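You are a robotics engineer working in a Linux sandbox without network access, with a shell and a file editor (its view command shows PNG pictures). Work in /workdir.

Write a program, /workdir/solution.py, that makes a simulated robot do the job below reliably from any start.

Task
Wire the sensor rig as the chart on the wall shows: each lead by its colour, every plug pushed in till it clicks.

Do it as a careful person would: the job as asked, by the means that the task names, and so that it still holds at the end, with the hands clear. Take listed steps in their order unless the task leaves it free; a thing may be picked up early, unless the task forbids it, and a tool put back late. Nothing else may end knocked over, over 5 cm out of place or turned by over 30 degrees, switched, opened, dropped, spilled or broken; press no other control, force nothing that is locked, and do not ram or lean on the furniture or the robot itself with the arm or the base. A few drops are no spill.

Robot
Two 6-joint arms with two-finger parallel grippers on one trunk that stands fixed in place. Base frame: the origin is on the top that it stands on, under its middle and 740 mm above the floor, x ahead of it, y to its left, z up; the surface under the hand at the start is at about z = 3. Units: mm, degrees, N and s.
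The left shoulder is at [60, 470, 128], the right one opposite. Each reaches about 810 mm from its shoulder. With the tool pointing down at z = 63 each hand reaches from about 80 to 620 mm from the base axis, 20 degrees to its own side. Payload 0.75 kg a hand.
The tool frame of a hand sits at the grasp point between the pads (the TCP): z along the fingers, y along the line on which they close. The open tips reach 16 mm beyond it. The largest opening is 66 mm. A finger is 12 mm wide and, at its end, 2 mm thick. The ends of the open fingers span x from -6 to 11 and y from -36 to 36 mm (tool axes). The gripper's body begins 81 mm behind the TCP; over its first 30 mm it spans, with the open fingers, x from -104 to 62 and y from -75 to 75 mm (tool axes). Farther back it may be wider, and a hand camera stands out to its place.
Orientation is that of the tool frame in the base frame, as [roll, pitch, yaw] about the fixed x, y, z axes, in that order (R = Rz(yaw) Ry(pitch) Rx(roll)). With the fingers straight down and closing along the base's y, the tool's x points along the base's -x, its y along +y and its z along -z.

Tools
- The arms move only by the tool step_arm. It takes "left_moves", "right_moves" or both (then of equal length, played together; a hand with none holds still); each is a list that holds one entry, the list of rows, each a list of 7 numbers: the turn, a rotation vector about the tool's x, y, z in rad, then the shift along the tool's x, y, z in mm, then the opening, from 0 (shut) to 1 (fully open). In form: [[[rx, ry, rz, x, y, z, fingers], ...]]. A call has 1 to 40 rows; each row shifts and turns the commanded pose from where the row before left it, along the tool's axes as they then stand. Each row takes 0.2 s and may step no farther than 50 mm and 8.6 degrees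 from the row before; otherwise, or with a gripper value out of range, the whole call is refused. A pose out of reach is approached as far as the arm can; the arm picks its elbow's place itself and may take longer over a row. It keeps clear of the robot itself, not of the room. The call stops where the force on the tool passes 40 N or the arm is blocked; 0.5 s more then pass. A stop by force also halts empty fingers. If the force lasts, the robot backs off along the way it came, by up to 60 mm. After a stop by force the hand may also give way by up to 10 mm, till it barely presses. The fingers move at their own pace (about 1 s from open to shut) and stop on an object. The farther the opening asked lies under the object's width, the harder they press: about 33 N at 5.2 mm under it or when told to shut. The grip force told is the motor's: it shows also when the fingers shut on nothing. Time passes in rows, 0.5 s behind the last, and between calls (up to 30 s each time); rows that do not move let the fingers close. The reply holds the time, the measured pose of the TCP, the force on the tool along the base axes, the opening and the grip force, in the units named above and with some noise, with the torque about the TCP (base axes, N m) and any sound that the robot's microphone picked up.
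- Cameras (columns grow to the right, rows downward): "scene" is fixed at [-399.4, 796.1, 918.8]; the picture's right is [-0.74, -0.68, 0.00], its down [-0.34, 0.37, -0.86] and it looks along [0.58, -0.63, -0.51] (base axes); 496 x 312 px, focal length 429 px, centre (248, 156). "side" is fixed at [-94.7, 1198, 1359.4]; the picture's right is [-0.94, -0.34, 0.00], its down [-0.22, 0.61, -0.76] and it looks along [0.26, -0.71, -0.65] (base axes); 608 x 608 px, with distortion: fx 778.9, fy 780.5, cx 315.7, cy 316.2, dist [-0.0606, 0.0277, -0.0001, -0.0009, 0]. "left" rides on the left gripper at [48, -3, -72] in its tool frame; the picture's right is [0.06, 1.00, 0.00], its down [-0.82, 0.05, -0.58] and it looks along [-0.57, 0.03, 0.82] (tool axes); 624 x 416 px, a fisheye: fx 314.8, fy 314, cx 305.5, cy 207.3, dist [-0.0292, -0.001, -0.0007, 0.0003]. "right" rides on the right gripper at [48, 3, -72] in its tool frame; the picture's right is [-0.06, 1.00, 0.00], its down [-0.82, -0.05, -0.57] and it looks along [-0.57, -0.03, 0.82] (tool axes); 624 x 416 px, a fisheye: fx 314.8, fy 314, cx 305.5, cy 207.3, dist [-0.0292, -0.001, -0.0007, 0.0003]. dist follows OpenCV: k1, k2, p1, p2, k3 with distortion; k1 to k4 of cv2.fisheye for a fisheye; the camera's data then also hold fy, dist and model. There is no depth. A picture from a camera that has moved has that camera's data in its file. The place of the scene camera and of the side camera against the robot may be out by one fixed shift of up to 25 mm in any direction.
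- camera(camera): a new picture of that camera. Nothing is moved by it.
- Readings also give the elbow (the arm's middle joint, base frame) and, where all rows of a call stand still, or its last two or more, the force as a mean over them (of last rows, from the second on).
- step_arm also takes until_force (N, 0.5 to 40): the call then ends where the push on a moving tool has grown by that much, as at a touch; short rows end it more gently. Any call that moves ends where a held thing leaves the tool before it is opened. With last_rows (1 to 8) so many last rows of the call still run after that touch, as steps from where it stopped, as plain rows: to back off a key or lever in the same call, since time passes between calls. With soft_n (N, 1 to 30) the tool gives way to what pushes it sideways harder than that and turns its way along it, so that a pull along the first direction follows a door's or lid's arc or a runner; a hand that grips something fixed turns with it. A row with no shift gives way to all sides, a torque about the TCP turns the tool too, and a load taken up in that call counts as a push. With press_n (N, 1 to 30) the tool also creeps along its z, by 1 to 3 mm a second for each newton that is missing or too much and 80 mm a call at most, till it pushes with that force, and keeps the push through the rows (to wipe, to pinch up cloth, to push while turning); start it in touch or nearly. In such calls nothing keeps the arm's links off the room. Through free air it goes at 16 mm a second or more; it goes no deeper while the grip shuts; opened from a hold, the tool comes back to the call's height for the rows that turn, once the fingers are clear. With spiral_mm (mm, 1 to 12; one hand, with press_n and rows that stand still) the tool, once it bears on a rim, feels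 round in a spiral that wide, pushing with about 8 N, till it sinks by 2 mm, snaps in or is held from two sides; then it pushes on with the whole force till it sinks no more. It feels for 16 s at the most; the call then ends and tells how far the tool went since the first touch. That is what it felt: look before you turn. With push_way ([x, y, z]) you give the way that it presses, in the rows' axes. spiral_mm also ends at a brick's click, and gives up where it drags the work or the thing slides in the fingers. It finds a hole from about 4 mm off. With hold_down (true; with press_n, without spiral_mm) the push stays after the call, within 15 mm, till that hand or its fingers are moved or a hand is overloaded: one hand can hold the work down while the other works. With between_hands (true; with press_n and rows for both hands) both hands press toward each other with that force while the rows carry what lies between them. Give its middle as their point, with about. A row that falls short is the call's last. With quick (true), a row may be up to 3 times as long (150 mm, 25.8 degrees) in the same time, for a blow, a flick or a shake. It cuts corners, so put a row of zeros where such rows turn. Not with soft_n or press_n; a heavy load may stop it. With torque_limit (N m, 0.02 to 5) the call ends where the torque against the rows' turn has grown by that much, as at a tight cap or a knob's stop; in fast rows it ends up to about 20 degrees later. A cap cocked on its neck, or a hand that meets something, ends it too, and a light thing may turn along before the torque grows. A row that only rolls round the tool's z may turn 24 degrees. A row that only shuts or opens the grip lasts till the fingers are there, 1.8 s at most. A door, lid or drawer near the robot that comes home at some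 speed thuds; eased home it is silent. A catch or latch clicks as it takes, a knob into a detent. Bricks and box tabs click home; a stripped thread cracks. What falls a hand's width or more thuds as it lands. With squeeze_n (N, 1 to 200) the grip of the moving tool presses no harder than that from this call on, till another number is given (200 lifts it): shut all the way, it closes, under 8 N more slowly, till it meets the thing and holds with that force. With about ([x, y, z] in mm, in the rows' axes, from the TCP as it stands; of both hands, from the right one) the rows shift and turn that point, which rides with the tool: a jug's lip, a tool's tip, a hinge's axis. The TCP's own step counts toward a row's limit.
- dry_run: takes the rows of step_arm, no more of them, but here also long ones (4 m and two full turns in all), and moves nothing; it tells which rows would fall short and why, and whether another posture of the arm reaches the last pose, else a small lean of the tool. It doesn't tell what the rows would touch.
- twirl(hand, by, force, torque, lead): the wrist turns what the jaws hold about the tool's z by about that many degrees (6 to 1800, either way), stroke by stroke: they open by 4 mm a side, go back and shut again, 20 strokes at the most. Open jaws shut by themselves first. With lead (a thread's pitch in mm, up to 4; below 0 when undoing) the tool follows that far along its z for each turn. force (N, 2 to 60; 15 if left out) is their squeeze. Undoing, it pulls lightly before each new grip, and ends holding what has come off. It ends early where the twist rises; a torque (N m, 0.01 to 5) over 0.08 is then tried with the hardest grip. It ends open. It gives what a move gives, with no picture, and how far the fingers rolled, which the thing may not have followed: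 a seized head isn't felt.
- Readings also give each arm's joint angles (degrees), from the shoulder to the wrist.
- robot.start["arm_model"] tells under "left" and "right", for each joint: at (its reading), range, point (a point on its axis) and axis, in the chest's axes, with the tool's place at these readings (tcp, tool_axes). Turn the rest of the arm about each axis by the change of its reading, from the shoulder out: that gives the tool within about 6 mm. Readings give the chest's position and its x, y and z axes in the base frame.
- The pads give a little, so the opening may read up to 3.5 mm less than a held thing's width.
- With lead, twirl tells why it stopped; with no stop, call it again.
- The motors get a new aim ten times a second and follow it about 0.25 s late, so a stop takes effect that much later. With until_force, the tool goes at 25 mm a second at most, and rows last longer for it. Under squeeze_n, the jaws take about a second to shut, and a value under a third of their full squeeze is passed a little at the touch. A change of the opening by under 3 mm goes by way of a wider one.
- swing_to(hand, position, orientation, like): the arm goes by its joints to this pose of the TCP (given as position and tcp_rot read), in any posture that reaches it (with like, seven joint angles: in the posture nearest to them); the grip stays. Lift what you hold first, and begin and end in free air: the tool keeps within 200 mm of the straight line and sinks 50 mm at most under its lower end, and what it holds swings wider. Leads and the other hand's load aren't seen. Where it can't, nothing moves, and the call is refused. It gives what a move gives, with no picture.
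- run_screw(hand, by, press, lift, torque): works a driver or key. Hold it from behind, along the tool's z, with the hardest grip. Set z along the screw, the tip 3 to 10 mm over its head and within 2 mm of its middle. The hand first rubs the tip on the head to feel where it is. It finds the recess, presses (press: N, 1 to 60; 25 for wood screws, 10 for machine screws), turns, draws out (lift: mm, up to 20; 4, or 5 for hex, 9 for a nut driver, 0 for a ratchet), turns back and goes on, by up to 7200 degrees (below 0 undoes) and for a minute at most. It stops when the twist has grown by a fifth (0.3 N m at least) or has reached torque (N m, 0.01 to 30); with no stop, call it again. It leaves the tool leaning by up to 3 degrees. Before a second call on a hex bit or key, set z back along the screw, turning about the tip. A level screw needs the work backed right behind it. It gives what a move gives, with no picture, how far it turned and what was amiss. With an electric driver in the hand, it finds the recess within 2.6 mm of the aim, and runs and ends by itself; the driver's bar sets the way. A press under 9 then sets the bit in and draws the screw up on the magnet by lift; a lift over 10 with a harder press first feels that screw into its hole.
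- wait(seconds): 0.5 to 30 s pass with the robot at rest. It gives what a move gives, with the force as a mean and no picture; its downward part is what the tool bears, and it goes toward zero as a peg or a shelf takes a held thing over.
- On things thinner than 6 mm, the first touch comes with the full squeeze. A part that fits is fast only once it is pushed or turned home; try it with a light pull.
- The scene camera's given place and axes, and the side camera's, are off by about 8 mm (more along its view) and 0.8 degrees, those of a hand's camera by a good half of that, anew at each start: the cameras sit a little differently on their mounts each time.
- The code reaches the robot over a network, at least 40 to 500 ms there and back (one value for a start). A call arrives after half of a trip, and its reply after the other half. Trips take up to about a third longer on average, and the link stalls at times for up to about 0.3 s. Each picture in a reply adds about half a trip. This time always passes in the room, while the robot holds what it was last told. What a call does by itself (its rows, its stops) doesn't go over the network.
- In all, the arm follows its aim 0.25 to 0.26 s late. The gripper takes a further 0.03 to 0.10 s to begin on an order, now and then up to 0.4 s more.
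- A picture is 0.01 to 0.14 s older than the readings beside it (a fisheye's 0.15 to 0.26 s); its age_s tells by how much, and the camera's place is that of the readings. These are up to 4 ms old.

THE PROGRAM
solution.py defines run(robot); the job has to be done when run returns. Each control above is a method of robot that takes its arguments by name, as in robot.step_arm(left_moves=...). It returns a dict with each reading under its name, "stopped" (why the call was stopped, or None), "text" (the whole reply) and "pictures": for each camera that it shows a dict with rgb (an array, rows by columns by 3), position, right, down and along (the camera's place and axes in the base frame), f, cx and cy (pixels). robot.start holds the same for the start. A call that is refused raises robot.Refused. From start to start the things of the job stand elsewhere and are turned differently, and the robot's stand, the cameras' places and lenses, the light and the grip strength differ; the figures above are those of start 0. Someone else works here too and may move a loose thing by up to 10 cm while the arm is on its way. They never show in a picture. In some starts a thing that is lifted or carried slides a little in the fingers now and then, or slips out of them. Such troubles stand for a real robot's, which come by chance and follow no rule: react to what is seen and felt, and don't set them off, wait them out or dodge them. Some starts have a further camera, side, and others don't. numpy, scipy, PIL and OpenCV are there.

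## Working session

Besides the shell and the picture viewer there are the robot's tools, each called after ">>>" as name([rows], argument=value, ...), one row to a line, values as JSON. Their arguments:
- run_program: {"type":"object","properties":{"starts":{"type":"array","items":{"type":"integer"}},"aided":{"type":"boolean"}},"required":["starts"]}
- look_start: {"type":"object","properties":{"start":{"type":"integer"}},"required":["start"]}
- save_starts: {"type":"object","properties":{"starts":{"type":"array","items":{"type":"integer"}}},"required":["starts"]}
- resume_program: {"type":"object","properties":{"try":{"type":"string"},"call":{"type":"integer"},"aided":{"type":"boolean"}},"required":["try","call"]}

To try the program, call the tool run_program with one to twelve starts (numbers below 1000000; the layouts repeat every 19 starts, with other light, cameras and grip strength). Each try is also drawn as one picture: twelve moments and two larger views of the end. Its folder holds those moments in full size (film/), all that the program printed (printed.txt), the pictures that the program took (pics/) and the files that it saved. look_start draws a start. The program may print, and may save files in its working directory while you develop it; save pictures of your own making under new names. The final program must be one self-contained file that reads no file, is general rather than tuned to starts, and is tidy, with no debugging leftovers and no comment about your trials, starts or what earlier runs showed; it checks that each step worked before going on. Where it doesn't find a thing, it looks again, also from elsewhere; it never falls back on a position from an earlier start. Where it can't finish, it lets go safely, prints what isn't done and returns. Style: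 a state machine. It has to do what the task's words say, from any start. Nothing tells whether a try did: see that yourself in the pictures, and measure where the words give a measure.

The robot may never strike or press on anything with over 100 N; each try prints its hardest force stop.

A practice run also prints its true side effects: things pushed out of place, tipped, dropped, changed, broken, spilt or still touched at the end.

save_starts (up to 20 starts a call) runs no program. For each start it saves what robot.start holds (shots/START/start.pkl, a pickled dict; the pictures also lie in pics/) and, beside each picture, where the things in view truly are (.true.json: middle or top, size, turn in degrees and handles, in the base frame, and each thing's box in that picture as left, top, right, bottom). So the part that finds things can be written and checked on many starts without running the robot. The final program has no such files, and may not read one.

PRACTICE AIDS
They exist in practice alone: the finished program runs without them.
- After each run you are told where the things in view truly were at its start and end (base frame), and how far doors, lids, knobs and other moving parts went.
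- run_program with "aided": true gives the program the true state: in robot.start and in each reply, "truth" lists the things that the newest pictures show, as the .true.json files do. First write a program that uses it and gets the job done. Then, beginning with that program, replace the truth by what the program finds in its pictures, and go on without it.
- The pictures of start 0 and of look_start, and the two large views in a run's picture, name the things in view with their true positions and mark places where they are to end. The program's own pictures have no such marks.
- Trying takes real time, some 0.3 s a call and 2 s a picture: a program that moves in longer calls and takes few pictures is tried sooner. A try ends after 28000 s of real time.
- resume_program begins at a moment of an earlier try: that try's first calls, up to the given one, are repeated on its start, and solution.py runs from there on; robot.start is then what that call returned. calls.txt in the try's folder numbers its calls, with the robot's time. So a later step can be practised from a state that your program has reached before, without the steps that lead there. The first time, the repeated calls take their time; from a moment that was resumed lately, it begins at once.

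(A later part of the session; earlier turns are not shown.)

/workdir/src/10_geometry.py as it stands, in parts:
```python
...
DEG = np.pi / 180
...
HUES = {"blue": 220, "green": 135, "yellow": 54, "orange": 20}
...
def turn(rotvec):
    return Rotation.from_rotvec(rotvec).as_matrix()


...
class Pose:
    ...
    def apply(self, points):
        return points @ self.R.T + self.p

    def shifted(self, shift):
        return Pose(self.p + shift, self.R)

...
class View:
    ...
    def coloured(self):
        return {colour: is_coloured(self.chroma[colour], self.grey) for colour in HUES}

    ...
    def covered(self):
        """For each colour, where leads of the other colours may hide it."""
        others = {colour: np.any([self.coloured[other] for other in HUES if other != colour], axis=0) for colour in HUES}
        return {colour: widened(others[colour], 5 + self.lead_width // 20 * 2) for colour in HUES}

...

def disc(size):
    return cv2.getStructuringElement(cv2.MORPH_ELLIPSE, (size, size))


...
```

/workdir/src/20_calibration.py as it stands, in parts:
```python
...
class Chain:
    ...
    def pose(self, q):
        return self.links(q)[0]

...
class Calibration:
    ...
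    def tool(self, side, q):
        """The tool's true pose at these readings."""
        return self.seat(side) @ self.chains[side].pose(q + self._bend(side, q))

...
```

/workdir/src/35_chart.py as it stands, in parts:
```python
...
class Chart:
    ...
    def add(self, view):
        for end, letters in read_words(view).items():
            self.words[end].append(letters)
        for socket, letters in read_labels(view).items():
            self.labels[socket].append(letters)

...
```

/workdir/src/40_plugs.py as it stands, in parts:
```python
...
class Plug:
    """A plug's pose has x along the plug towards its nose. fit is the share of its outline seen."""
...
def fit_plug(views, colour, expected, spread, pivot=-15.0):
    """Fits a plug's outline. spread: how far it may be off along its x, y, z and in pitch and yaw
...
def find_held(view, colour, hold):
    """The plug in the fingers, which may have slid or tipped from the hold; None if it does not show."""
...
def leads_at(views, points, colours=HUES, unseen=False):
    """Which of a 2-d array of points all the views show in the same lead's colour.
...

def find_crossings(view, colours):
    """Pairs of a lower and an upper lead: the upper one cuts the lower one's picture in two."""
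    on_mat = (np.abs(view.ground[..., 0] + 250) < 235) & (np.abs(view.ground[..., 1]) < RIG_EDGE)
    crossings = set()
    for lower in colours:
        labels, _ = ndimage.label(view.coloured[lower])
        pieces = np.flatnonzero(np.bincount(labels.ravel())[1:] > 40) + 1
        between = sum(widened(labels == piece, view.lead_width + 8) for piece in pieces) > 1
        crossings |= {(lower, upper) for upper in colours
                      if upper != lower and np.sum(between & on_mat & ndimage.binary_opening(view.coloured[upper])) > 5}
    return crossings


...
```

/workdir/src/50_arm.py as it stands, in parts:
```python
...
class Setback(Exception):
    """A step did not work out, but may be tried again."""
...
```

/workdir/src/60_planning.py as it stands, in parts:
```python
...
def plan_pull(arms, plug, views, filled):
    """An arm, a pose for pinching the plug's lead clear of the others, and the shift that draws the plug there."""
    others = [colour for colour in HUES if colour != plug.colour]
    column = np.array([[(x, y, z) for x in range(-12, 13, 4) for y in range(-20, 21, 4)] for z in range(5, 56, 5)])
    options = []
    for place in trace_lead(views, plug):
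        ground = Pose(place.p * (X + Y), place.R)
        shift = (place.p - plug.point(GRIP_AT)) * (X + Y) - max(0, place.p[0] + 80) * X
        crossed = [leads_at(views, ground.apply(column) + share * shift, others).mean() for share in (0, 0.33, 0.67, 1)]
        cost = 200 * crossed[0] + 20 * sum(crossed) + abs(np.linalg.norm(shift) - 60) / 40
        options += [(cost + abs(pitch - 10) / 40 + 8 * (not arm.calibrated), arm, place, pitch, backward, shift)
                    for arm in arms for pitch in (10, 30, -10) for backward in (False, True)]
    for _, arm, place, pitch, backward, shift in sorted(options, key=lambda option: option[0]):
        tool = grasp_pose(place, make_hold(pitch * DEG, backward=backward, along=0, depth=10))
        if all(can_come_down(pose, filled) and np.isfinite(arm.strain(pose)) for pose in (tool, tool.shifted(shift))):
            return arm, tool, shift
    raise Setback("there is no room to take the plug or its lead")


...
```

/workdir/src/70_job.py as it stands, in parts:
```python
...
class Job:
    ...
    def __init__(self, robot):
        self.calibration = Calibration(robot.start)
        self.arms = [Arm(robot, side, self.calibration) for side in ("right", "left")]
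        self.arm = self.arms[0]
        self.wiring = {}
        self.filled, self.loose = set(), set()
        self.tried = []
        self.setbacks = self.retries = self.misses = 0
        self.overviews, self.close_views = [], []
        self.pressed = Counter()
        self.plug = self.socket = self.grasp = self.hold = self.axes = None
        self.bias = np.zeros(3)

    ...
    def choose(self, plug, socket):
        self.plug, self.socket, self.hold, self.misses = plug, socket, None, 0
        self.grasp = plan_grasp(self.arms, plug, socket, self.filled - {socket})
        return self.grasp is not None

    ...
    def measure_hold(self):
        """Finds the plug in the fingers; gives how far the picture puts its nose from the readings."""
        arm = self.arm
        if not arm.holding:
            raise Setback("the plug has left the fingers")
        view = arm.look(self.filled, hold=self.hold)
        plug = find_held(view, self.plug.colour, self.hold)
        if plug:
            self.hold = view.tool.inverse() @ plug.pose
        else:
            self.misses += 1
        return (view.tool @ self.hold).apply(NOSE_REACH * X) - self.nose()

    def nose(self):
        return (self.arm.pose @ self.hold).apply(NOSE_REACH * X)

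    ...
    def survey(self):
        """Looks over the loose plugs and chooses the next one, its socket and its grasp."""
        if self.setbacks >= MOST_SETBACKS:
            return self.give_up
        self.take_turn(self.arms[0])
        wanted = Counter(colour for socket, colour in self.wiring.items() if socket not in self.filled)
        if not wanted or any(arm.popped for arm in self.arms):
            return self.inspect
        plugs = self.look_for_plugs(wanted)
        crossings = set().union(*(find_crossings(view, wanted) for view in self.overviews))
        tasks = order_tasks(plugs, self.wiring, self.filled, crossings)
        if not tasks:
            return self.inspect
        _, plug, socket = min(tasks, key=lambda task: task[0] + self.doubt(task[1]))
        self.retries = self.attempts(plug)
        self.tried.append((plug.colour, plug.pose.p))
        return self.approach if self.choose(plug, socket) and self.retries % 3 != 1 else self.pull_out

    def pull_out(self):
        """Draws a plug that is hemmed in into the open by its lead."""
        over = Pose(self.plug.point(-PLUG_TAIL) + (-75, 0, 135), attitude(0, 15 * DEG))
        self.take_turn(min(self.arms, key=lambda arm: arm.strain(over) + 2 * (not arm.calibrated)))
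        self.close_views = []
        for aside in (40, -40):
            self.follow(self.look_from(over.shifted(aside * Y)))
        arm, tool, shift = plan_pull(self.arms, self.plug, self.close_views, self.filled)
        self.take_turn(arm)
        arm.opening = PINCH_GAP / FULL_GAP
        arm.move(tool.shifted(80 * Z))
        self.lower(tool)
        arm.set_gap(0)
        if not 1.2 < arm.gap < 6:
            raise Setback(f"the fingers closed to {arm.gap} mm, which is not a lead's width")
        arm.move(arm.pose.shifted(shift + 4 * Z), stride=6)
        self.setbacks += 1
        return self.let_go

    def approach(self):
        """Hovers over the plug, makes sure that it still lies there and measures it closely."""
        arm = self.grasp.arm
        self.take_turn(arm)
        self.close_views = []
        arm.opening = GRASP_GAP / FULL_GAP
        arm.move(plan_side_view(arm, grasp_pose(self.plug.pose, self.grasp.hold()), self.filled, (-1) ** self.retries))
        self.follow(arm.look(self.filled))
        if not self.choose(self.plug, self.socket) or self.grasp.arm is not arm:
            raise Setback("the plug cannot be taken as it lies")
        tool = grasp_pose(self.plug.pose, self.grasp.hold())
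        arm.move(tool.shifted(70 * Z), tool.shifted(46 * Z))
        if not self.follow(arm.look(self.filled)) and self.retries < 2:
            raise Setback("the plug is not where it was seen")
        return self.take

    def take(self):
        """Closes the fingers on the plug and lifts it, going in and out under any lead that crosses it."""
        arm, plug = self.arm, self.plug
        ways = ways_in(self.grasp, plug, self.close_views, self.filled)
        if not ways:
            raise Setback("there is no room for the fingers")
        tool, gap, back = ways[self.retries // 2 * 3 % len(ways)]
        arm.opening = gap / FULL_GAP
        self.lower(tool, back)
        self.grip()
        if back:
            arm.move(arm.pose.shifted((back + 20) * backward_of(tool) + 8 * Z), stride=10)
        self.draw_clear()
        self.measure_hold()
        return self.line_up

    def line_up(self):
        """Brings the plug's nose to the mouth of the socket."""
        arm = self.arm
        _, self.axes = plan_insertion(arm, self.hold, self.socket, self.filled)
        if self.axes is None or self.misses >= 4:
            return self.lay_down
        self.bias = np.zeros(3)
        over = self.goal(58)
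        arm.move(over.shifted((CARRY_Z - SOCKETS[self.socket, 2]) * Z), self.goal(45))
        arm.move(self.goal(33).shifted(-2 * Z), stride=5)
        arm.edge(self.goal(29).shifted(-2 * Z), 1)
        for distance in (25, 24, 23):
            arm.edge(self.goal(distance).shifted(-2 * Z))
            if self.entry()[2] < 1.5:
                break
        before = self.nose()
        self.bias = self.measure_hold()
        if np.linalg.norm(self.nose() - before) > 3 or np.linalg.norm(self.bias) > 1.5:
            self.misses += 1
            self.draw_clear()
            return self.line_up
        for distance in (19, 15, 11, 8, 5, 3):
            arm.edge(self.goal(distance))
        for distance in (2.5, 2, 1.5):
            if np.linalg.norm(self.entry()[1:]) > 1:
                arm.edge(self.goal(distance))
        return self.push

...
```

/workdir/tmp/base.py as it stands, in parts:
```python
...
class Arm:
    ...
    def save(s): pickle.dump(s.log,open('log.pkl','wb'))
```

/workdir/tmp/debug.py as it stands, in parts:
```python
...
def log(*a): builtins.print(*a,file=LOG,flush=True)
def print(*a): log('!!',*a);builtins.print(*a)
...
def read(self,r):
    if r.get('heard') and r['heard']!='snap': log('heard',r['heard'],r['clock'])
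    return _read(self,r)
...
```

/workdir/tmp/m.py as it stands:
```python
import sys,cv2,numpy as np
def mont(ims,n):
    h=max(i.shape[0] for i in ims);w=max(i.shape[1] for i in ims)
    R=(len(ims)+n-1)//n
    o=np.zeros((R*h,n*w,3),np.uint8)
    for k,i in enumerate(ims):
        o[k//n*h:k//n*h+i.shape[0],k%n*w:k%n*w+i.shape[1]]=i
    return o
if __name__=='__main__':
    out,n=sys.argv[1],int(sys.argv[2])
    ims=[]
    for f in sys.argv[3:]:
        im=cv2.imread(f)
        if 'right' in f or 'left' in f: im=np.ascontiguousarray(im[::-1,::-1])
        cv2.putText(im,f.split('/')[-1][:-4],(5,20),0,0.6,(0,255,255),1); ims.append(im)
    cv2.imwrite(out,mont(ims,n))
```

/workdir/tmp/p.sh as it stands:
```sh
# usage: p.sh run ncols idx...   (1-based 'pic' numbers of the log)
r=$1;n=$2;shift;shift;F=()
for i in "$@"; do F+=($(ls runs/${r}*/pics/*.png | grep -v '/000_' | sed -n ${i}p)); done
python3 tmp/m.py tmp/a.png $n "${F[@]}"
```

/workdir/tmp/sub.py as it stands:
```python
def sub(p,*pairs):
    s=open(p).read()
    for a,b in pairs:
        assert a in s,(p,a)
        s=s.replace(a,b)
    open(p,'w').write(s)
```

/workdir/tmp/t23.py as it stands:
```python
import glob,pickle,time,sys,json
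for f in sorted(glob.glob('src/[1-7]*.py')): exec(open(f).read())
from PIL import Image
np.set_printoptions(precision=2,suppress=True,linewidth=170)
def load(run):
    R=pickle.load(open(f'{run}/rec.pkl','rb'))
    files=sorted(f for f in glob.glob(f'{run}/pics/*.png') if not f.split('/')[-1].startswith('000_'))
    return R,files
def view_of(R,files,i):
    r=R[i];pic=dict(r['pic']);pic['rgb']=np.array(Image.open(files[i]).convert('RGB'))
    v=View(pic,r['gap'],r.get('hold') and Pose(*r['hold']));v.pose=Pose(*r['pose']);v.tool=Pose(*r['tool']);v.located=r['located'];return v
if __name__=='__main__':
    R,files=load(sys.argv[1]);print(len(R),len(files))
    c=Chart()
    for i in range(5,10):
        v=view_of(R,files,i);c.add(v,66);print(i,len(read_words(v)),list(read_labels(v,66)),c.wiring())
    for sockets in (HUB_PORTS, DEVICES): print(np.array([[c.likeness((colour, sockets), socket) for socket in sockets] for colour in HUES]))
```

>>> run_program(starts=[35,25,44,45])

```text
start 35: the program ran to its end; ended at 525 s after 404 calls; force stops 0; side effects: none; picture: runs/022_start35/film.png
truly, at the start (base frame, mm): yellow lead middle [195.0, -129.0, 6.0]; yellow plug middle [309.0, -74.0, 11.0], turned -83.0 degrees; yellow plug middle [318.0, -157.0, 11.0], turned -83.0 degrees; blue lead middle [290.0, -112.0, 8.0]; blue plug middle [382.0, -38.0, 11.0], turned -62.0 degrees; blue plug middle [422.0, -112.0, 11.0], turned -62.0 degrees; orange lead middle [263.0, -333.0, 6.0]; orange plug middle [379.0, -282.0, 11.0], turned -86.0 degrees; orange plug middle [385.0, -366.0, 11.0], turned -86.0 degrees; green lead middle [214.0, -281.0, 8.0]; green plug middle [336.0, -247.0, 11.0], turned -94.0 degrees; green plug middle [331.0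, -330.0, 11.0], turned -94.0 degrees; black loupe middle [210.0, 410.0, 20.0], turned -90.0 degrees; red caddy middle [400.0, 290.0, 15.0], turned -90.0 degrees; orange oilstone middle [200.0, 338.0, 13.0], turned 0.0 degrees; marking blue tin middle [210.0, 255.0, 16.0], turned -90.0 degrees
truly, at the end (base frame, mm): yellow lead middle [354.0, -70.0, 30.0]; yellow plug middle [460.0, 40.0, 53.0], turned -90.0 degrees; yellow plug middle [461.0, -177.0, 52.0], turned -90.0 degrees; blue lead middle [350.0, -67.0, 29.0]; blue plug middle [461.0, -50.0, 52.0], turned -89.0 degrees; blue plug middle [461.0, -132.0, 53.0], turned -89.0 degrees; orange lead middle [345.0, -315.0, 28.0]; orange plug middle [461.0, -267.0, 52.0], turned -91.0 degrees; orange plug middle [460.0, -350.0, 53.0], turned -89.0 degrees; green lead middle [354.0, -332.0, 35.0]; green plug middle [461.0, -222.0, 52.0], turned -91.0 degrees; green plug middle [461.0, -440.0, 54.0], turned -90.0 degrees; black loupe middle [210.0, 410.0, 20.0], turned -90.0 degrees; red caddy middle [400.0, 290.0, 15.0], turned -90.0 degrees; orange oilstone middle [200.0, 338.0, 13.0], turned 0.0 degrees; marking blue tin middle [210.0, 255.0, 16.0], turned -90.0 degrees
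The rig is wired as the chart shows.

start 25: the program ran to its end; ended at 554 s after 430 calls; force stops 0; side effects: none; picture: runs/022_start25/film.png
truly, at the start (base frame, mm): yellow lead middle [168.0, -228.0, 6.0]; yellow plug middle [288.0, -186.0, 11.0], turned -90.0 degrees; yellow plug middle [288.0, -269.0, 11.0], turned -90.0 degrees; blue lead middle [288.0, -15.0, 6.0]; blue plug middle [412.0, -37.0, 11.0], turned -120.0 degrees; blue plug middle [371.0, -110.0, 11.0], turned -120.0 degrees; orange lead middle [285.0, -323.0, 7.0]; orange plug middle [401.0, -272.0, 11.0], turned -85.0 degrees; orange plug middle [408.0, -356.0, 11.0], turned -85.0 degrees; green lead middle [240.0, -265.0, 7.0]; green plug middle [361.0, -226.0, 11.0], turned -92.0 degrees; green plug middle [358.0, -311.0, 11.0], turned -92.0 degrees; small oiler middle [210.0, 180.0, 59.0], turned -90.0 degrees; marking blue tin middle [210.0, 255.0, 16.0], turned -90.0 degrees; red caddy middle [400.0, 290.0, 15.0], turned -90.0 degrees; orange oilstone middle [200.0, 338.0, 13.0], turned 0.0 degrees
truly, at the end (base frame, mm): yellow lead middle [354.0, -69.0, 34.0]; yellow plug middle [461.0, 40.0, 53.0], turned -89.0 degrees; yellow plug middle [461.0, -178.0, 53.0], turned -90.0 degrees; blue lead middle [345.0, -93.0, 28.0]; blue plug middle [461.0, -50.0, 53.0], turned -90.0 degrees; blue plug middle [461.0, -132.0, 52.0], turned -90.0 degrees; orange lead middle [345.0, -312.0, 31.0]; orange plug middle [461.0, -267.0, 53.0], turned -89.0 degrees; orange plug middle [461.0, -350.0, 54.0], turned -90.0 degrees; green lead middle [354.0, -332.0, 34.0]; green plug middle [460.0, -223.0, 54.0], turned -88.0 degrees; green plug middle [461.0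, -440.0, 54.0], turned -90.0 degrees; black loupe middle [210.0, 410.0, 20.0], turned -90.0 degrees; orange oilstone middle [200.0, 338.0, 13.0], turned 0.0 degrees; red caddy middle [400.0, 290.0, 15.0], turned -90.0 degrees; marking blue tin middle [210.0, 255.0, 16.0], turned -90.0 degrees
push: no click with the nose 0 mm in
The rig is wired as the chart shows.

start 44: the program ran to its end; ended at 612 s after 389 calls; force stops 0; side effects: none; picture: runs/022_start44/film.png
truly, at the start (base frame, mm): yellow lead middle [168.0, -228.0, 6.0]; yellow plug middle [288.0, -186.0, 11.0], turned -90.0 degrees; yellow plug middle [288.0, -269.0, 11.0], turned -90.0 degrees; blue lead middle [288.0, -15.0, 6.0]; blue plug middle [412.0, -37.0, 11.0], turned -120.0 degrees; blue plug middle [371.0, -110.0, 11.0], turned -120.0 degrees; orange lead middle [285.0, -323.0, 7.0]; orange plug middle [401.0, -272.0, 11.0], turned -85.0 degrees; orange plug middle [408.0, -356.0, 11.0], turned -85.0 degrees; green lead middle [240.0, -265.0, 7.0]; green plug middle [361.0, -226.0, 11.0], turned -92.0 degrees; green plug middle [358.0, -311.0, 11.0], turned -92.0 degrees; small oiler middle [210.0, 180.0, 59.0], turned -90.0 degrees; marking blue tin middle [210.0, 255.0, 16.0], turned -90.0 degrees; red caddy middle [400.0, 290.0, 15.0], turned -90.0 degrees; orange oilstone middle [200.0, 338.0, 13.0], turned 0.0 degrees
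truly, at the end (base frame, mm): yellow lead middle [354.0, -68.0, 33.0]; yellow plug middle [461.0, 40.0, 53.0], turned -90.0 degrees; yellow plug middle [461.0, -177.0, 53.0], turned -89.0 degrees; blue lead middle [345.0, -94.0, 27.0]; blue plug middle [461.0, -50.0, 52.0], turned -91.0 degrees; blue plug middle [461.0, -133.0, 53.0], turned -89.0 degrees; orange lead middle [345.0, -312.0, 29.0]; orange plug middle [461.0, -267.0, 52.0], turned -90.0 degrees; orange plug middle [461.0, -350.0, 53.0], turned -89.0 degrees; green lead middle [355.0, -332.0, 33.0]; green plug middle [461.0, -222.0, 53.0], turned -90.0 degrees; green plug middle [461.0, -440.0, 54.0], turned -90.0 degrees; black loupe middle [210.0, 410.0, 20.0], turned -90.0 degrees; orange oilstone middle [200.0, 338.0, 13.0], turned 0.0 degrees; red caddy middle [400.0, 290.0, 15.0], turned -90.0 degrees; marking blue tin middle [210.0, 255.0, 16.0], turned -90.0 degrees
The rig is wired as the chart shows.

start 45: the program ran to its end; ended at 744 s after 539 calls; force stops 0; side effects: none; picture: runs/022_start45/film.png
truly, at the start (base frame, mm): yellow lead middle [182.0, -163.0, 6.0]; yellow plug middle [297.0, -111.0, 11.0], turned -85.0 degrees; yellow plug middle [304.0, -194.0, 11.0], turned -85.0 degrees; blue lead middle [242.0, 29.0, 6.0]; blue plug middle [368.0, 43.0, 11.0], turned -103.0 degrees; blue plug middle [349.0, -39.0, 11.0], turned -103.0 degrees; orange lead middle [274.0, -342.0, 8.0]; orange plug middle [396.0, -376.0, 11.0], turned -122.0 degrees; orange plug middle [350.0, -443.0, 11.0], turned -125.0 degrees; green lead middle [302.0, -265.0, 6.0]; green plug middle [392.0, -176.0, 11.0], turned -65.0 degrees; green plug middle [428.0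, -252.0, 11.0], turned -65.0 degrees; black loupe middle [210.0, 410.0, 20.0], turned -90.0 degrees; red caddy middle [400.0, 290.0, 15.0], turned -90.0 degrees; orange oilstone middle [200.0, 338.0, 13.0], turned 0.0 degrees; marking blue tin middle [210.0, 255.0, 16.0], turned -90.0 degrees
truly, at the end (base frame, mm): yellow lead middle [355.0, -69.0, 32.0]; yellow plug middle [461.0, 40.0, 53.0], turned -89.0 degrees; yellow plug middle [461.0, -177.0, 54.0], turned -91.0 degrees; blue lead middle [346.0, -85.0, 29.0]; blue plug middle [461.0, -50.0, 53.0], turned -89.0 degrees; blue plug middle [461.0, -133.0, 53.0], turned -90.0 degrees; orange lead middle [375.0, -364.0, 41.0]; orange plug middle [461.0, -268.0, 53.0], turned -87.0 degrees; orange plug middle [461.0, -351.0, 52.0], turned -87.0 degrees; green lead middle [356.0, -332.0, 30.0]; green plug middle [461.0, -223.0, 54.0], turned -89.0 degrees; green plug middle [461.0, -440.0, 54.0], turned -90.0 degrees; black loupe middle [210.0, 410.0, 20.0], turned -90.0 degrees; red caddy middle [400.0, 290.0, 15.0], turned -90.0 degrees; orange oilstone middle [200.0, 338.0, 13.0], turned 0.0 degrees; marking blue tin middle [210.0, 255.0, 16.0], turned -90.0 degrees
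push: no click with the nose 7 mm in
push: no click with the nose 8 mm in
push: no click with the nose 9 mm in
push: no click with the nose 6 mm in
The rig is wired as the chart shows.
```

```bash
cd /workdir; python3 tmp/s.py 022 | cut -c1-420; grep -h -B2 -A2 "no click" runs/022_start45/log.txt runs/022_start25/log.txt | cut -c1-200
```

```text
== runs/022_start25
 find_rig pic5 read_chart pic6 <# g<o y<g>
pic10 b(-102,87) h-29>2 r c0.0 f0.94 g14.3 P[8. -0.2 -0.]F16 <# g<o y<g>
pic18 b(-58,163) h-17>1 r c0.0 f0.96 g13.3 P[10.3 -0.2 0.2]F16 <# g<o y<g>
pic26 o(-71,-71) h5>5 r c0.0 f0.93 g13.6 P[9.6 -0.2 1.5]F18 <# g<o y<g y<o>
pic34 o(-64,-158) h5>6 r p27 r0 b0 c0.8 f0.94 g13.3 P[10.3 -0.6 2.5]F26 <# y<g>
pic42 g(-114,-111) h-2>7 r c0.0 f0.96 g14.0 P[10.2 -0.2 3.8]F23 <# y<g>
pic50 g(-111,-23) h12>4 r c0.0 f0.94 g13.2 <push: no click with the nose 0 mm in> P[-46.4 -3.8 26.6]F8 P[10. -0.5 1.7]F23
pic57 y(-185,14) h-0>0 r c0.9 f0.94 g13.9 L[-0.6, 1.6, 0.6] P[10.2 -1.2 0.8]F16
pic62 y(-185,-52) h-82>3 r c0.0 f0.96 g13.2 P[9.6 -0.7 0.8]F18
pic66 survey 1:1.3 0:0.4 2:-1.7 4:-0.3 3:-0.6 4:-0.4 3:None 5:-0.3 7:-0.3 6:0.2 2:-1.5 1:2.2 0:0.6 inspect press_home
pic72 survey 1:1.1 0:0.4 2:-0.7 4:0.1 3:-0.4 4:-0.3 3:-1.0 5:-0.4 7:0.1 6:0.3 inspect <The rig is wired as the chart shows.>
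== runs/022_start35
 find_rig pic5 read_chart pic6 <# o<g y<b>
pic10 b(-90,164) h28>1 r c0.0 f0.94 g13.9 P[8.8 0.1 0.7]F16 <# o<g y<b>
pic18 b(-49,87) h26>2 r c0.0 f0.94 g13.1 P[8.8 0.2 0.6]F18 <# o<g>
pic26 y(-154,44) h7>3 r c0.0 f0.94 g13.8 P[8.1 0.2 0.7]F18 <# o<g>
pic34 y(-167,148) h45>0 r c0.8 f0.94 g13.2 P[8.8 0.6 0.6]F16 <# o<g>
pic42 g(-141,-130) h-5>7 r c0.0 f0.94 g13.1 P[9.4 0.8 3.6]F23 <# o<g>
pic50 g(-137,-47) h44>4 r p22 r0 b0 c1.7 f0.96 g13.0 P[8. 0.4 0.7]F20
pic55 o(-86,-167) h9>6 r p27 r0 b0 c1.4 f0.96 g13.9 P[8.3 -0.3 1.8]F20
pic60 o(-93,-78) h4>5 r c0.0 f0.79 g12.8 P[8.3 0.5 0.7]F20
pic64 survey 1:-0.1 0:-0.7 2:-0.3 4:-1.5 3:-1.2 4:-1.4 3:-2.4 5:-0.9 7:0.7 6:-0.7 inspect press_home
pic69 survey 1:0.6 0:-1.0 2:-0.1 4:-0.6 3:-0.9 4:-0.4 3:-1.9 5:-0.8 7:0.4 6:-0.6 inspect <The rig is wired as the chart shows.>
== runs/022_start44
 find_rig pic5 read_chart pic7 <# g<o y<g>
pic11 o(-71,-71) h5>5 r c0.0 f0.94 g13.9 P[9.1 -0. 0.7]F20 <# g<o y<g y<o>
pic19 o(-64,-158) h5>6 r c0.8 f0.94 g13.2 P[9.7 -0.7 2.3]F26 <# y<g>
pic27 g(-114,-111) h-2>7 r c0.0 f0.94 g13.9 P[10.1 -0.1 3.7]F23 <# y<g>
pic35 b(-102,87) h-29>2 r c0.0 f0.94 g13.8 P[9.2 -0.2 1.]F18 <# y<g>
pic43 b(-58,163) h-17>1 r c0.0 f0.94 g12.9 P[10. -0. 0.1]F18 <# y<g>
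pic51 g(-111,-23) h12>4 r c0.0 f0.93 g13.3 P[9.9 -0.2 0.7]F23
pic56 y(-184,13) h-0>0 r c0.9 f0.94 g13.9 P[9.9 -0.4 0.9]F18
pic61 y(-187,-51) h-83>3 r c0.0 f0.92 g13.2 P[9.2 -0.1 0.6]F18
pic65 survey 1:0.8 0:0.5 2:-0.6 4:0.1 3:-0.7 4:0.2 3:-0.6 5:-0.8 7:0.2 6:0.4 2:-0.2 1:0.4 0:0.5 inspect <The rig is wired as the chart shows.>
== runs/022_start45
 find_rig pic5 read_chart pic6 <# g<o>
pic10 o(-77,-179) h-32>5 r c0.0 f0.86 <# back 0 gap 26 err [ 2.  -2.6  1.2]> g13.2 P[9.9 -0.3 1.5]F23 <# g<o>
pic18 o(-124,-248) h-37>6 r c0.0 f0.78 g13.2 P[10.2 -0.2 2.8]F28
pic26 b(-123,160) h-13>2 r c0.0 f0.94 g13.9 P[8.8 -0.4 1.4]F18 <# y<b>
pic34 b(-104,244) h28>1 r c0.0 f0.94 g12.8 P[10.5 0.1 0.5]F18
pic42 y(-174,90) h4>0 r c1.0 f0.90 g14.0 P[10. -0.2 0.2]F16
pic50 g(-44,-51) h25>7 r p37 r-7 b0 c3.6 f0.78 g14.1 <push: no click with the nose 7 mm in> P[-53. -4.7 20.]F30 <push: no click with the nose 8 mm in> P[-55.2 -3. 19.2]F33 <push: no click with the nose 9 mm in> P[-53.5 1.1 16.9]F33 L[-1.7, 1.3, 0.5] <push: no click with the nose 6 mm in> P[-39. -7.7 20.8]F33 L[-39.0, -7.7, 20.8] lay_down let_go
pic65 g(-88,-241) h-32>7 r c0.0 f0.86 g13.9 P[10.2 -0. 2.9]F23
pic73 g(-84,26) h47>4 r p27 r0 b0 c0.8 f0.94 g12.8 P[10.9 -0.1 1.6]F26
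pic78 y(-161,14) h-43>3 r c0.0 f0.94 g13.4 P[10. 0. 2.1]F20
pic82 survey 1:1.0 0:0.2 2:-0.2 4:0.8 3:0.5 4:0.6 3:None 5:-0.9 7:0.4 6:-0.3 inspect <The rig is wired as the chart shows.>
375s pic53 take gap 14.1 hold [-10.2  -0.1  21.1]
391s pic54 line_up entry [-2.6  0.9 -0.3] bias [0.3 0.6 0.1] hold [-10.3  -0.1  20.9] pitch 31 roll 0 F 16
!! push: no click with the nose 7 mm in
#trace -29,0.0,-1.7 -25,0.2,-2.7 -19,0.3,-0.4 -16,-0.5,-0.5 -11,-0.3,-0.5 -8,-0.0,-0.6 -6,0.3,-0.1 -3,1.2,-0.3 -3,1.1,0.1 -3,0.9,-0.3 -0,1.0,0.5 1,0.6,-0.4
413s pic55 push entry [-53.   -4.7  20. ] bias [0.3 0.6 0.1] hold [-9.4 -0.2 21.9] pitch 31 roll 0 F 30
428s pic56 line_up entry [-2.6  0.7  0.1] bias [ 0.   0.1 -0.2] hold [-9.6 -0.3 22.3] pitch 35 roll -7 F 30
!! push: no click with the nose 8 mm in
#trace -29,0.2,-2.5 -24,0.8,-2.0 -19,0.2,-0.4 -15,0.1,-0.4 -11,0.2,-0.5 -8,1.3,1.0 -6,0.7,-0.3 -3,1.2,0.4 -3,0.7,0.1 -1,0.9,-0.2 1,0.1,-0.8
451s pic57 push entry [-55.2  -3.   19.2] bias [ 0.   0.1 -0.2] hold [-7.8 -0.2 22.3] pitch 34 roll -7 F 33
464s pic58 line_up entry [-2.8  0.7  0.7] bias [-0.  -0.1 -0.3] hold [-8.3 -0.5 22.9] pitch 39 roll -7 F 33
!! push: no click with the nose 9 mm in
#trace -28,0.4,-2.0 -25,-0.2,-2.0 -19,-0.1,-0.8 -15,0.4,-0.6 -11,-0.0,-0.2 -8,0.6,-0.0 -4,0.8,1.3 -3,0.7,0.7 -1,0.5,-0.6 1,-0.3,-1.4
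488s pic59 push entry [-53.5   1.1  16.9] bias [-0.  -0.1 -0.3] hold [-6.3 -0.3 23.3] pitch 39 roll -7 F 33
504s pic60 line_up entry [-1.7  1.3  0.5] bias [-0.1 -0.1 -0.2] hold [-5.2 -0.2 21.9] pitch 44 roll -14 F 33
!! push: no click with the nose 6 mm in
#trace -28,-0.3,-1.7 -25,-1.2,-2.6 -18,0.9,-2.4 -15,1.0,-0.2 -12,1.1,-0.1 -8,0.2,-0.4 -5,0.5,0.0 -4,1.1,-0.7 -2,1.8,0.5 -2,1.3,0.3 -2,1.3,0.5 -1,0.7,0.1 1,0.7,-0.1
528s pic61 push entry [-39.   -7.7  20.8] bias [-0.1 -0.1 -0.2] hold [-10.8  -0.5  33.2] pitch 44 roll -14 F 33
--
346s pic53 take gap 13.2 hold [-11.7  -0.3  22.1]
358s pic54 line_up entry [-3.8 -0.1 -0.6] bias [ 0.  -0.1 -0.3] hold [-11.6  -0.3  21.9] pitch 32 roll 0 F 23
!! push: no click with the nose 0 mm in
#trace -29,1.0,-2.0 -25,-0.9,-2.4 -19,0.2,-0.1 -15,-0.7,-0.4 -10,-0.1,-0.4 -8,0.3,-0.3 -6,-0.6,0.2 -4,-0.1,-0.6 0,1.6,1.0 0,2.4,-0.4
367s pic55 push entry [-46.4  -3.8  26.6] bias [ 0.  -0.1 -0.3] hold [-11.   -0.2  21.1] pitch 33 roll 0 F 8
```

```bash
cd /workdir && bash tmp/p.sh 022_start45 3 47 52 53 54 60 63; python3 -c "
from PIL import Image
a=Image.open('tmp/a.png');a.resize((a.width*3//4,a.height*3//4),Image.LANCZOS).save('tmp/a.png')"
```

```text
(no output)
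```

View /workdir/tmp/a.png

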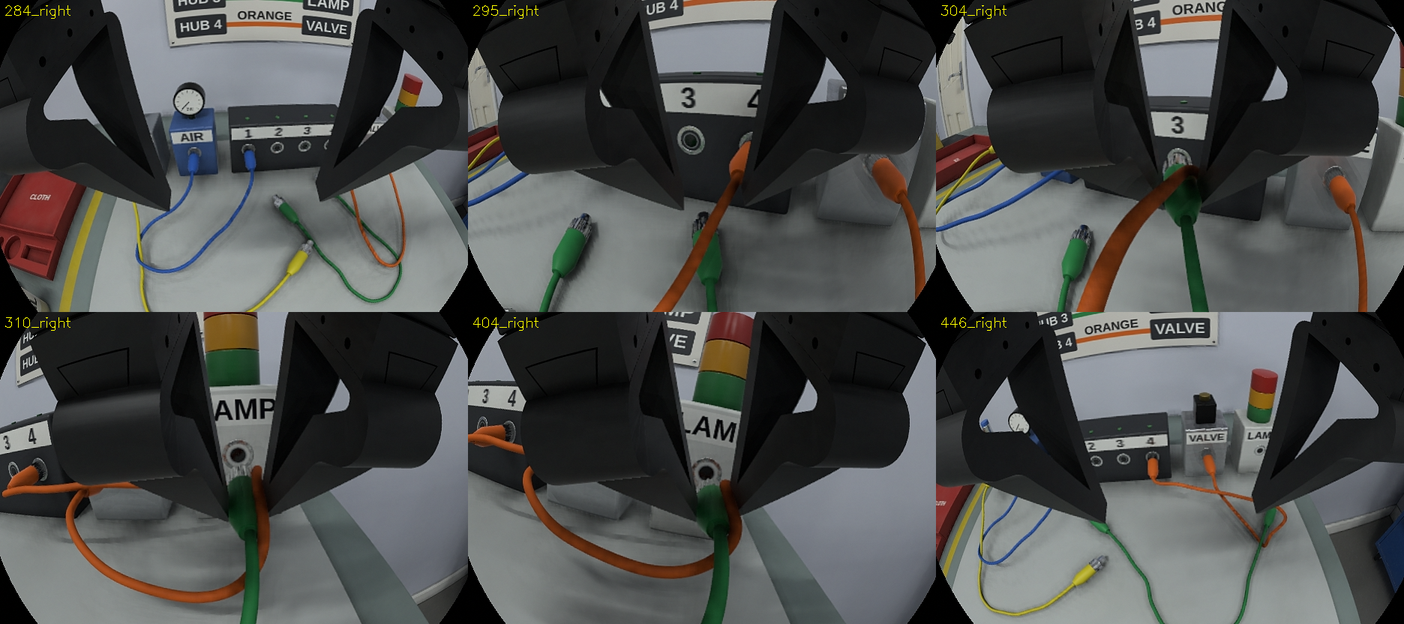

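```bash
cd /workdir && python3 - <<'E'
exec(open('tmp/sub.py').read())
sub('src/10_geometry.py',('''def disc(size):''','''def other_colours(colour):
    return [other for other in HUES if other != colour]


def disc(size):'''),
('np.any([self.coloured[other] for other in HUES if other != colour], axis=0)','np.any([self.coloured[other] for other in other_colours(colour)], axis=0)'))
sub('src/40_plugs.py',('def find_crossings(','''def is_overhung(views, plug):
    """Whether two views show another lead passing over a plug or over the start of its own lead."""
    ground = plug.pose.apply(np.array([(x, y, 0) for x in range(-50, 21, 3) for y in range(-9, 10, 3)]))
    points = ground + np.arange(4, 49, 4)[:, None, None] * Z
    return leads_at(views, points, other_colours(plug.colour)).any(0).mean() > 0.06


def is_draped(view, colour, pose):
    """Whether another lead lies on a plug."""
    points = np.array([[(x, y, 0) for x in range(-22, -1, 2)] for y in (-5, -2.5, 0, 2.5, 5)])
    return leads_at([view], pose.apply(points), other_colours(colour)).mean() > 0.12


def find_crossings('''))
sub('src/60_planning.py',('''    others = [colour for colour in HUES if colour != plug.colour]
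''',''),
('''        crossed = [leads_at(views, ground.apply(column) + share * shift, others).mean() for share in (0, 0.33, 0.67, 1)]
        cost = 200 * crossed[0] + 20 * sum(crossed) + abs(np.linalg.norm(shift) - 60) / 40
''','''        crossed = [leads_at(views, ground.apply(column) + share * shift, other_colours(plug.colour)).mean()
                   for share in (0, 0.33, 0.67, 1)]
        if crossed[0] > 0.005:
            continue
        after = Plug(plug.colour, plug.pose.shifted(shift))
        cost = 20 * sum(crossed) + 2 * is_overhung(views, after) + abs(np.linalg.norm(shift) - 60) / 40
'''))
sub('src/70_job.py',('return self.approach if self.choose(plug, socket) and self.retries % 3 != 1 else self.pull_out','return self.approach if self.choose(plug, socket) else self.pull_out'),
('''        over = Pose(self.plug.point''','''        self.pulled.add(self.plug.colour)
        over = Pose(self.plug.point'''),
('''            raise Setback("the plug is not where it was seen")
        return self.take
''','''            raise Setback("the plug is not where it was seen")
        hemmed_in = self.retries >= 2 or is_overhung(self.close_views, self.plug)
        return self.pull_out if hemmed_in and self.plug.colour not in self.pulled else self.take
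'''),
('''        arm, plug = self.arm, self.plug
        ways =''','''        arm, plug = self.arm, self.plug
        self.pulled.discard(plug.colour)
        ways ='''),
('self.filled, self.loose = set(), set()','self.filled, self.loose, self.pulled = set(), set(), set()\n        self.draped = False'),
('''            self.misses += 1
        return (view.tool''','''            self.misses += 1
        self.draped = is_draped(view, self.plug.colour, view.tool @ self.hold)
        return (view.tool'''),
('if self.axes is None or self.misses >= 4:','if self.axes is None or self.draped or self.misses >= 4:'),
('if np.linalg.norm(self.nose() - before) > 3 or np.linalg.norm(self.bias) > 1.5:','if self.draped or np.linalg.norm(self.nose() - before) > 3 or np.linalg.norm(self.bias) > 1.5:'))
E
cat > tmp/t38.py <<'E'
exec(open('tmp/t23.py').read().split("if __name__")[0])
import re
for run in sorted(sum((glob.glob('runs/'+a+'*') for a in sys.argv[1:]),[])):
    R,files=load(run);L=open(run+'/log.txt').read().split('\n');out=[];col=None
    for l in L:
        m=re.match(r'\d+s pic(\d+) survey (\w+) \[(.*?)\] h(\S+)',l)
        if m: col=m[2];h=float(m[4])
        m=re.match(r'\d+s pic(\d+) approach \[(.*?)\]',l)
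        if m:
            n=int(m[1]);vs=[view_of(R,files,n-2),view_of(R,files,n-1)]
            p=fit_plug(vs[::-1],col,Pose(np.array(m[2].split(),float),turn(h*DEG*Z)),(3,3,3,.3,.3))
            ground=p.pose.apply(np.array([(x, y, 0) for x in range(-50, 21, 3) for y in range(-9, 10, 3)]))
            s=leads_at(vs,ground+np.arange(4,49,4)[:,None,None]*Z,other_colours(col)).any(0).mean()
            if s>0: out.append(f'over{n}{col[0]}:{s:.2f}')
        m=re.match(r'\d+s pic(\d+) (take|line_up).* hold \[',l)
        if m:
            v=view_of(R,files,int(m[1])-1)
            if v.hold is None: continue
            p=find_held(v,col,v.hold);pose=p.pose if p else v.tool@v.hold
            points=np.array([[(x, y, 0) for x in range(-22, -1, 2)] for y in (-5, -2.5, 0, 2.5, 5)])
            s=leads_at([v],pose.apply(points),other_colours(col)).mean()
            if s>0: out.append(f'drape{m[1]}{col[0]}:{s:.2f}')
    print(run[5:],*out)
E
python3 tmp/t38.py 021 022 > tmp/o1 & python3 tmp/t38.py 019 > tmp/o2; wait; cat tmp/o2 tmp/o1
```

```text
019_start25 over24y:0.08 over38g:0.24 over52g:0.27 over55g:0.32 over58g:0.33 over61g:0.33 over64g:0.27 over67g:0.17
019_start30 over47y:0.17 over52y:0.09 over55y:0.43
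019_start32 over19y:0.12 over26b:0.08 over36g:0.05 over46o:0.07
019_start34 over37y:0.01 over47o:0.04
019_start35 over19y:0.10
019_start36
019_start37 over40o:0.02
021_start25 over24y:0.12 over56g:0.10
021_start30 over48y:0.04 over54y:0.20
021_start35 over19y:0.04 over24y:0.10
022_start25 over64y:0.02
022_start35 over36y:0.12 over62o:0.01
022_start44
022_start45 over44y:0.17 over52g:0.62 drape53g:0.31 drape54g:0.20 drape56g:0.20 drape58g:0.20 drape60g:0.07 over67g:0.12
```

```bash
cd /workdir && ls src tmp runs | head -150 && wc -l src/* solution.py && cat tmp/build.sh
```

```text
runs:
002_start0
003_start0
004_start0
004_start4
004_start7
005_start0
006_start0
007_start0
008_start0
009_start0
010_start0
011_start0
012_start0
013_start0
014_start0
014_start12
014_start14
014_start9
015_start0
016_start1
016_start12
016_start14
016_start2
016_start3
016_start5
017_start23
017_start25
017_start26
017_start27
017_start29
017_start30
019_start25
019_start30
019_start32
019_start34
019_start35
019_start36
019_start37
020_start25
021_start25
021_start30
021_start35
022_start25
022_start35
022_start44
022_start45

src:
10_geometry.py
20_calibration.py
30_rig.py
35_chart.py
40_plugs.py
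50_arm.py
60_planning.py
70_job.py

tmp:
a.png
a1.png
base.py
build.sh
d0.pkl
d4.pkl
d7.pkl
debug.py
exp_common.py
geo.py
kin.py
m.py
m_right0.png
m_right1.png
m_scene0.png
m_scene1.png
m_side0.png
m_side1.png
mont.py
mount.py
o1
o2
p.sh
plug0.py
rig0.py
s.py
sight.pkl
sol_019.py
src_v17
sub.py
t1.py
t10.py
t11.py
t12.py
t13.py
t14.py
t15.py
t16.py
t17.py
t18.py
t19.py
t2.py
t20.py
t21.py
t22.py
t23.py
t24.py
t25.py
t26.py
t27.py
t28.py
t29.py
t3.py
t30.py
t31.py
t32.py
t33.py
t34.py
t35.py
t36.py
t37.py
t38.py
t4.py
t5.py
t6.py
t7.py
t8.py
t9.py
   280 src/10_geometry.py
   222 src/20_calibration.py
   176 src/30_rig.py
   104 src/35_chart.py
   243 src/40_plugs.py
   165 src/50_arm.py
   253 src/60_planning.py
   426 src/70_job.py
  1918 solution.py
  3787 total
cd /workdir
if [ "$1" = final ]; then cat src/[1-7]*.py > solution.py; else cat src/[1-7]*.py tmp/debug.py > solution.py; fi
python3 -m pyflakes solution.py 2>/dev/null | head; python3 -c "import ast;ast.parse(open('solution.py').read())"
```

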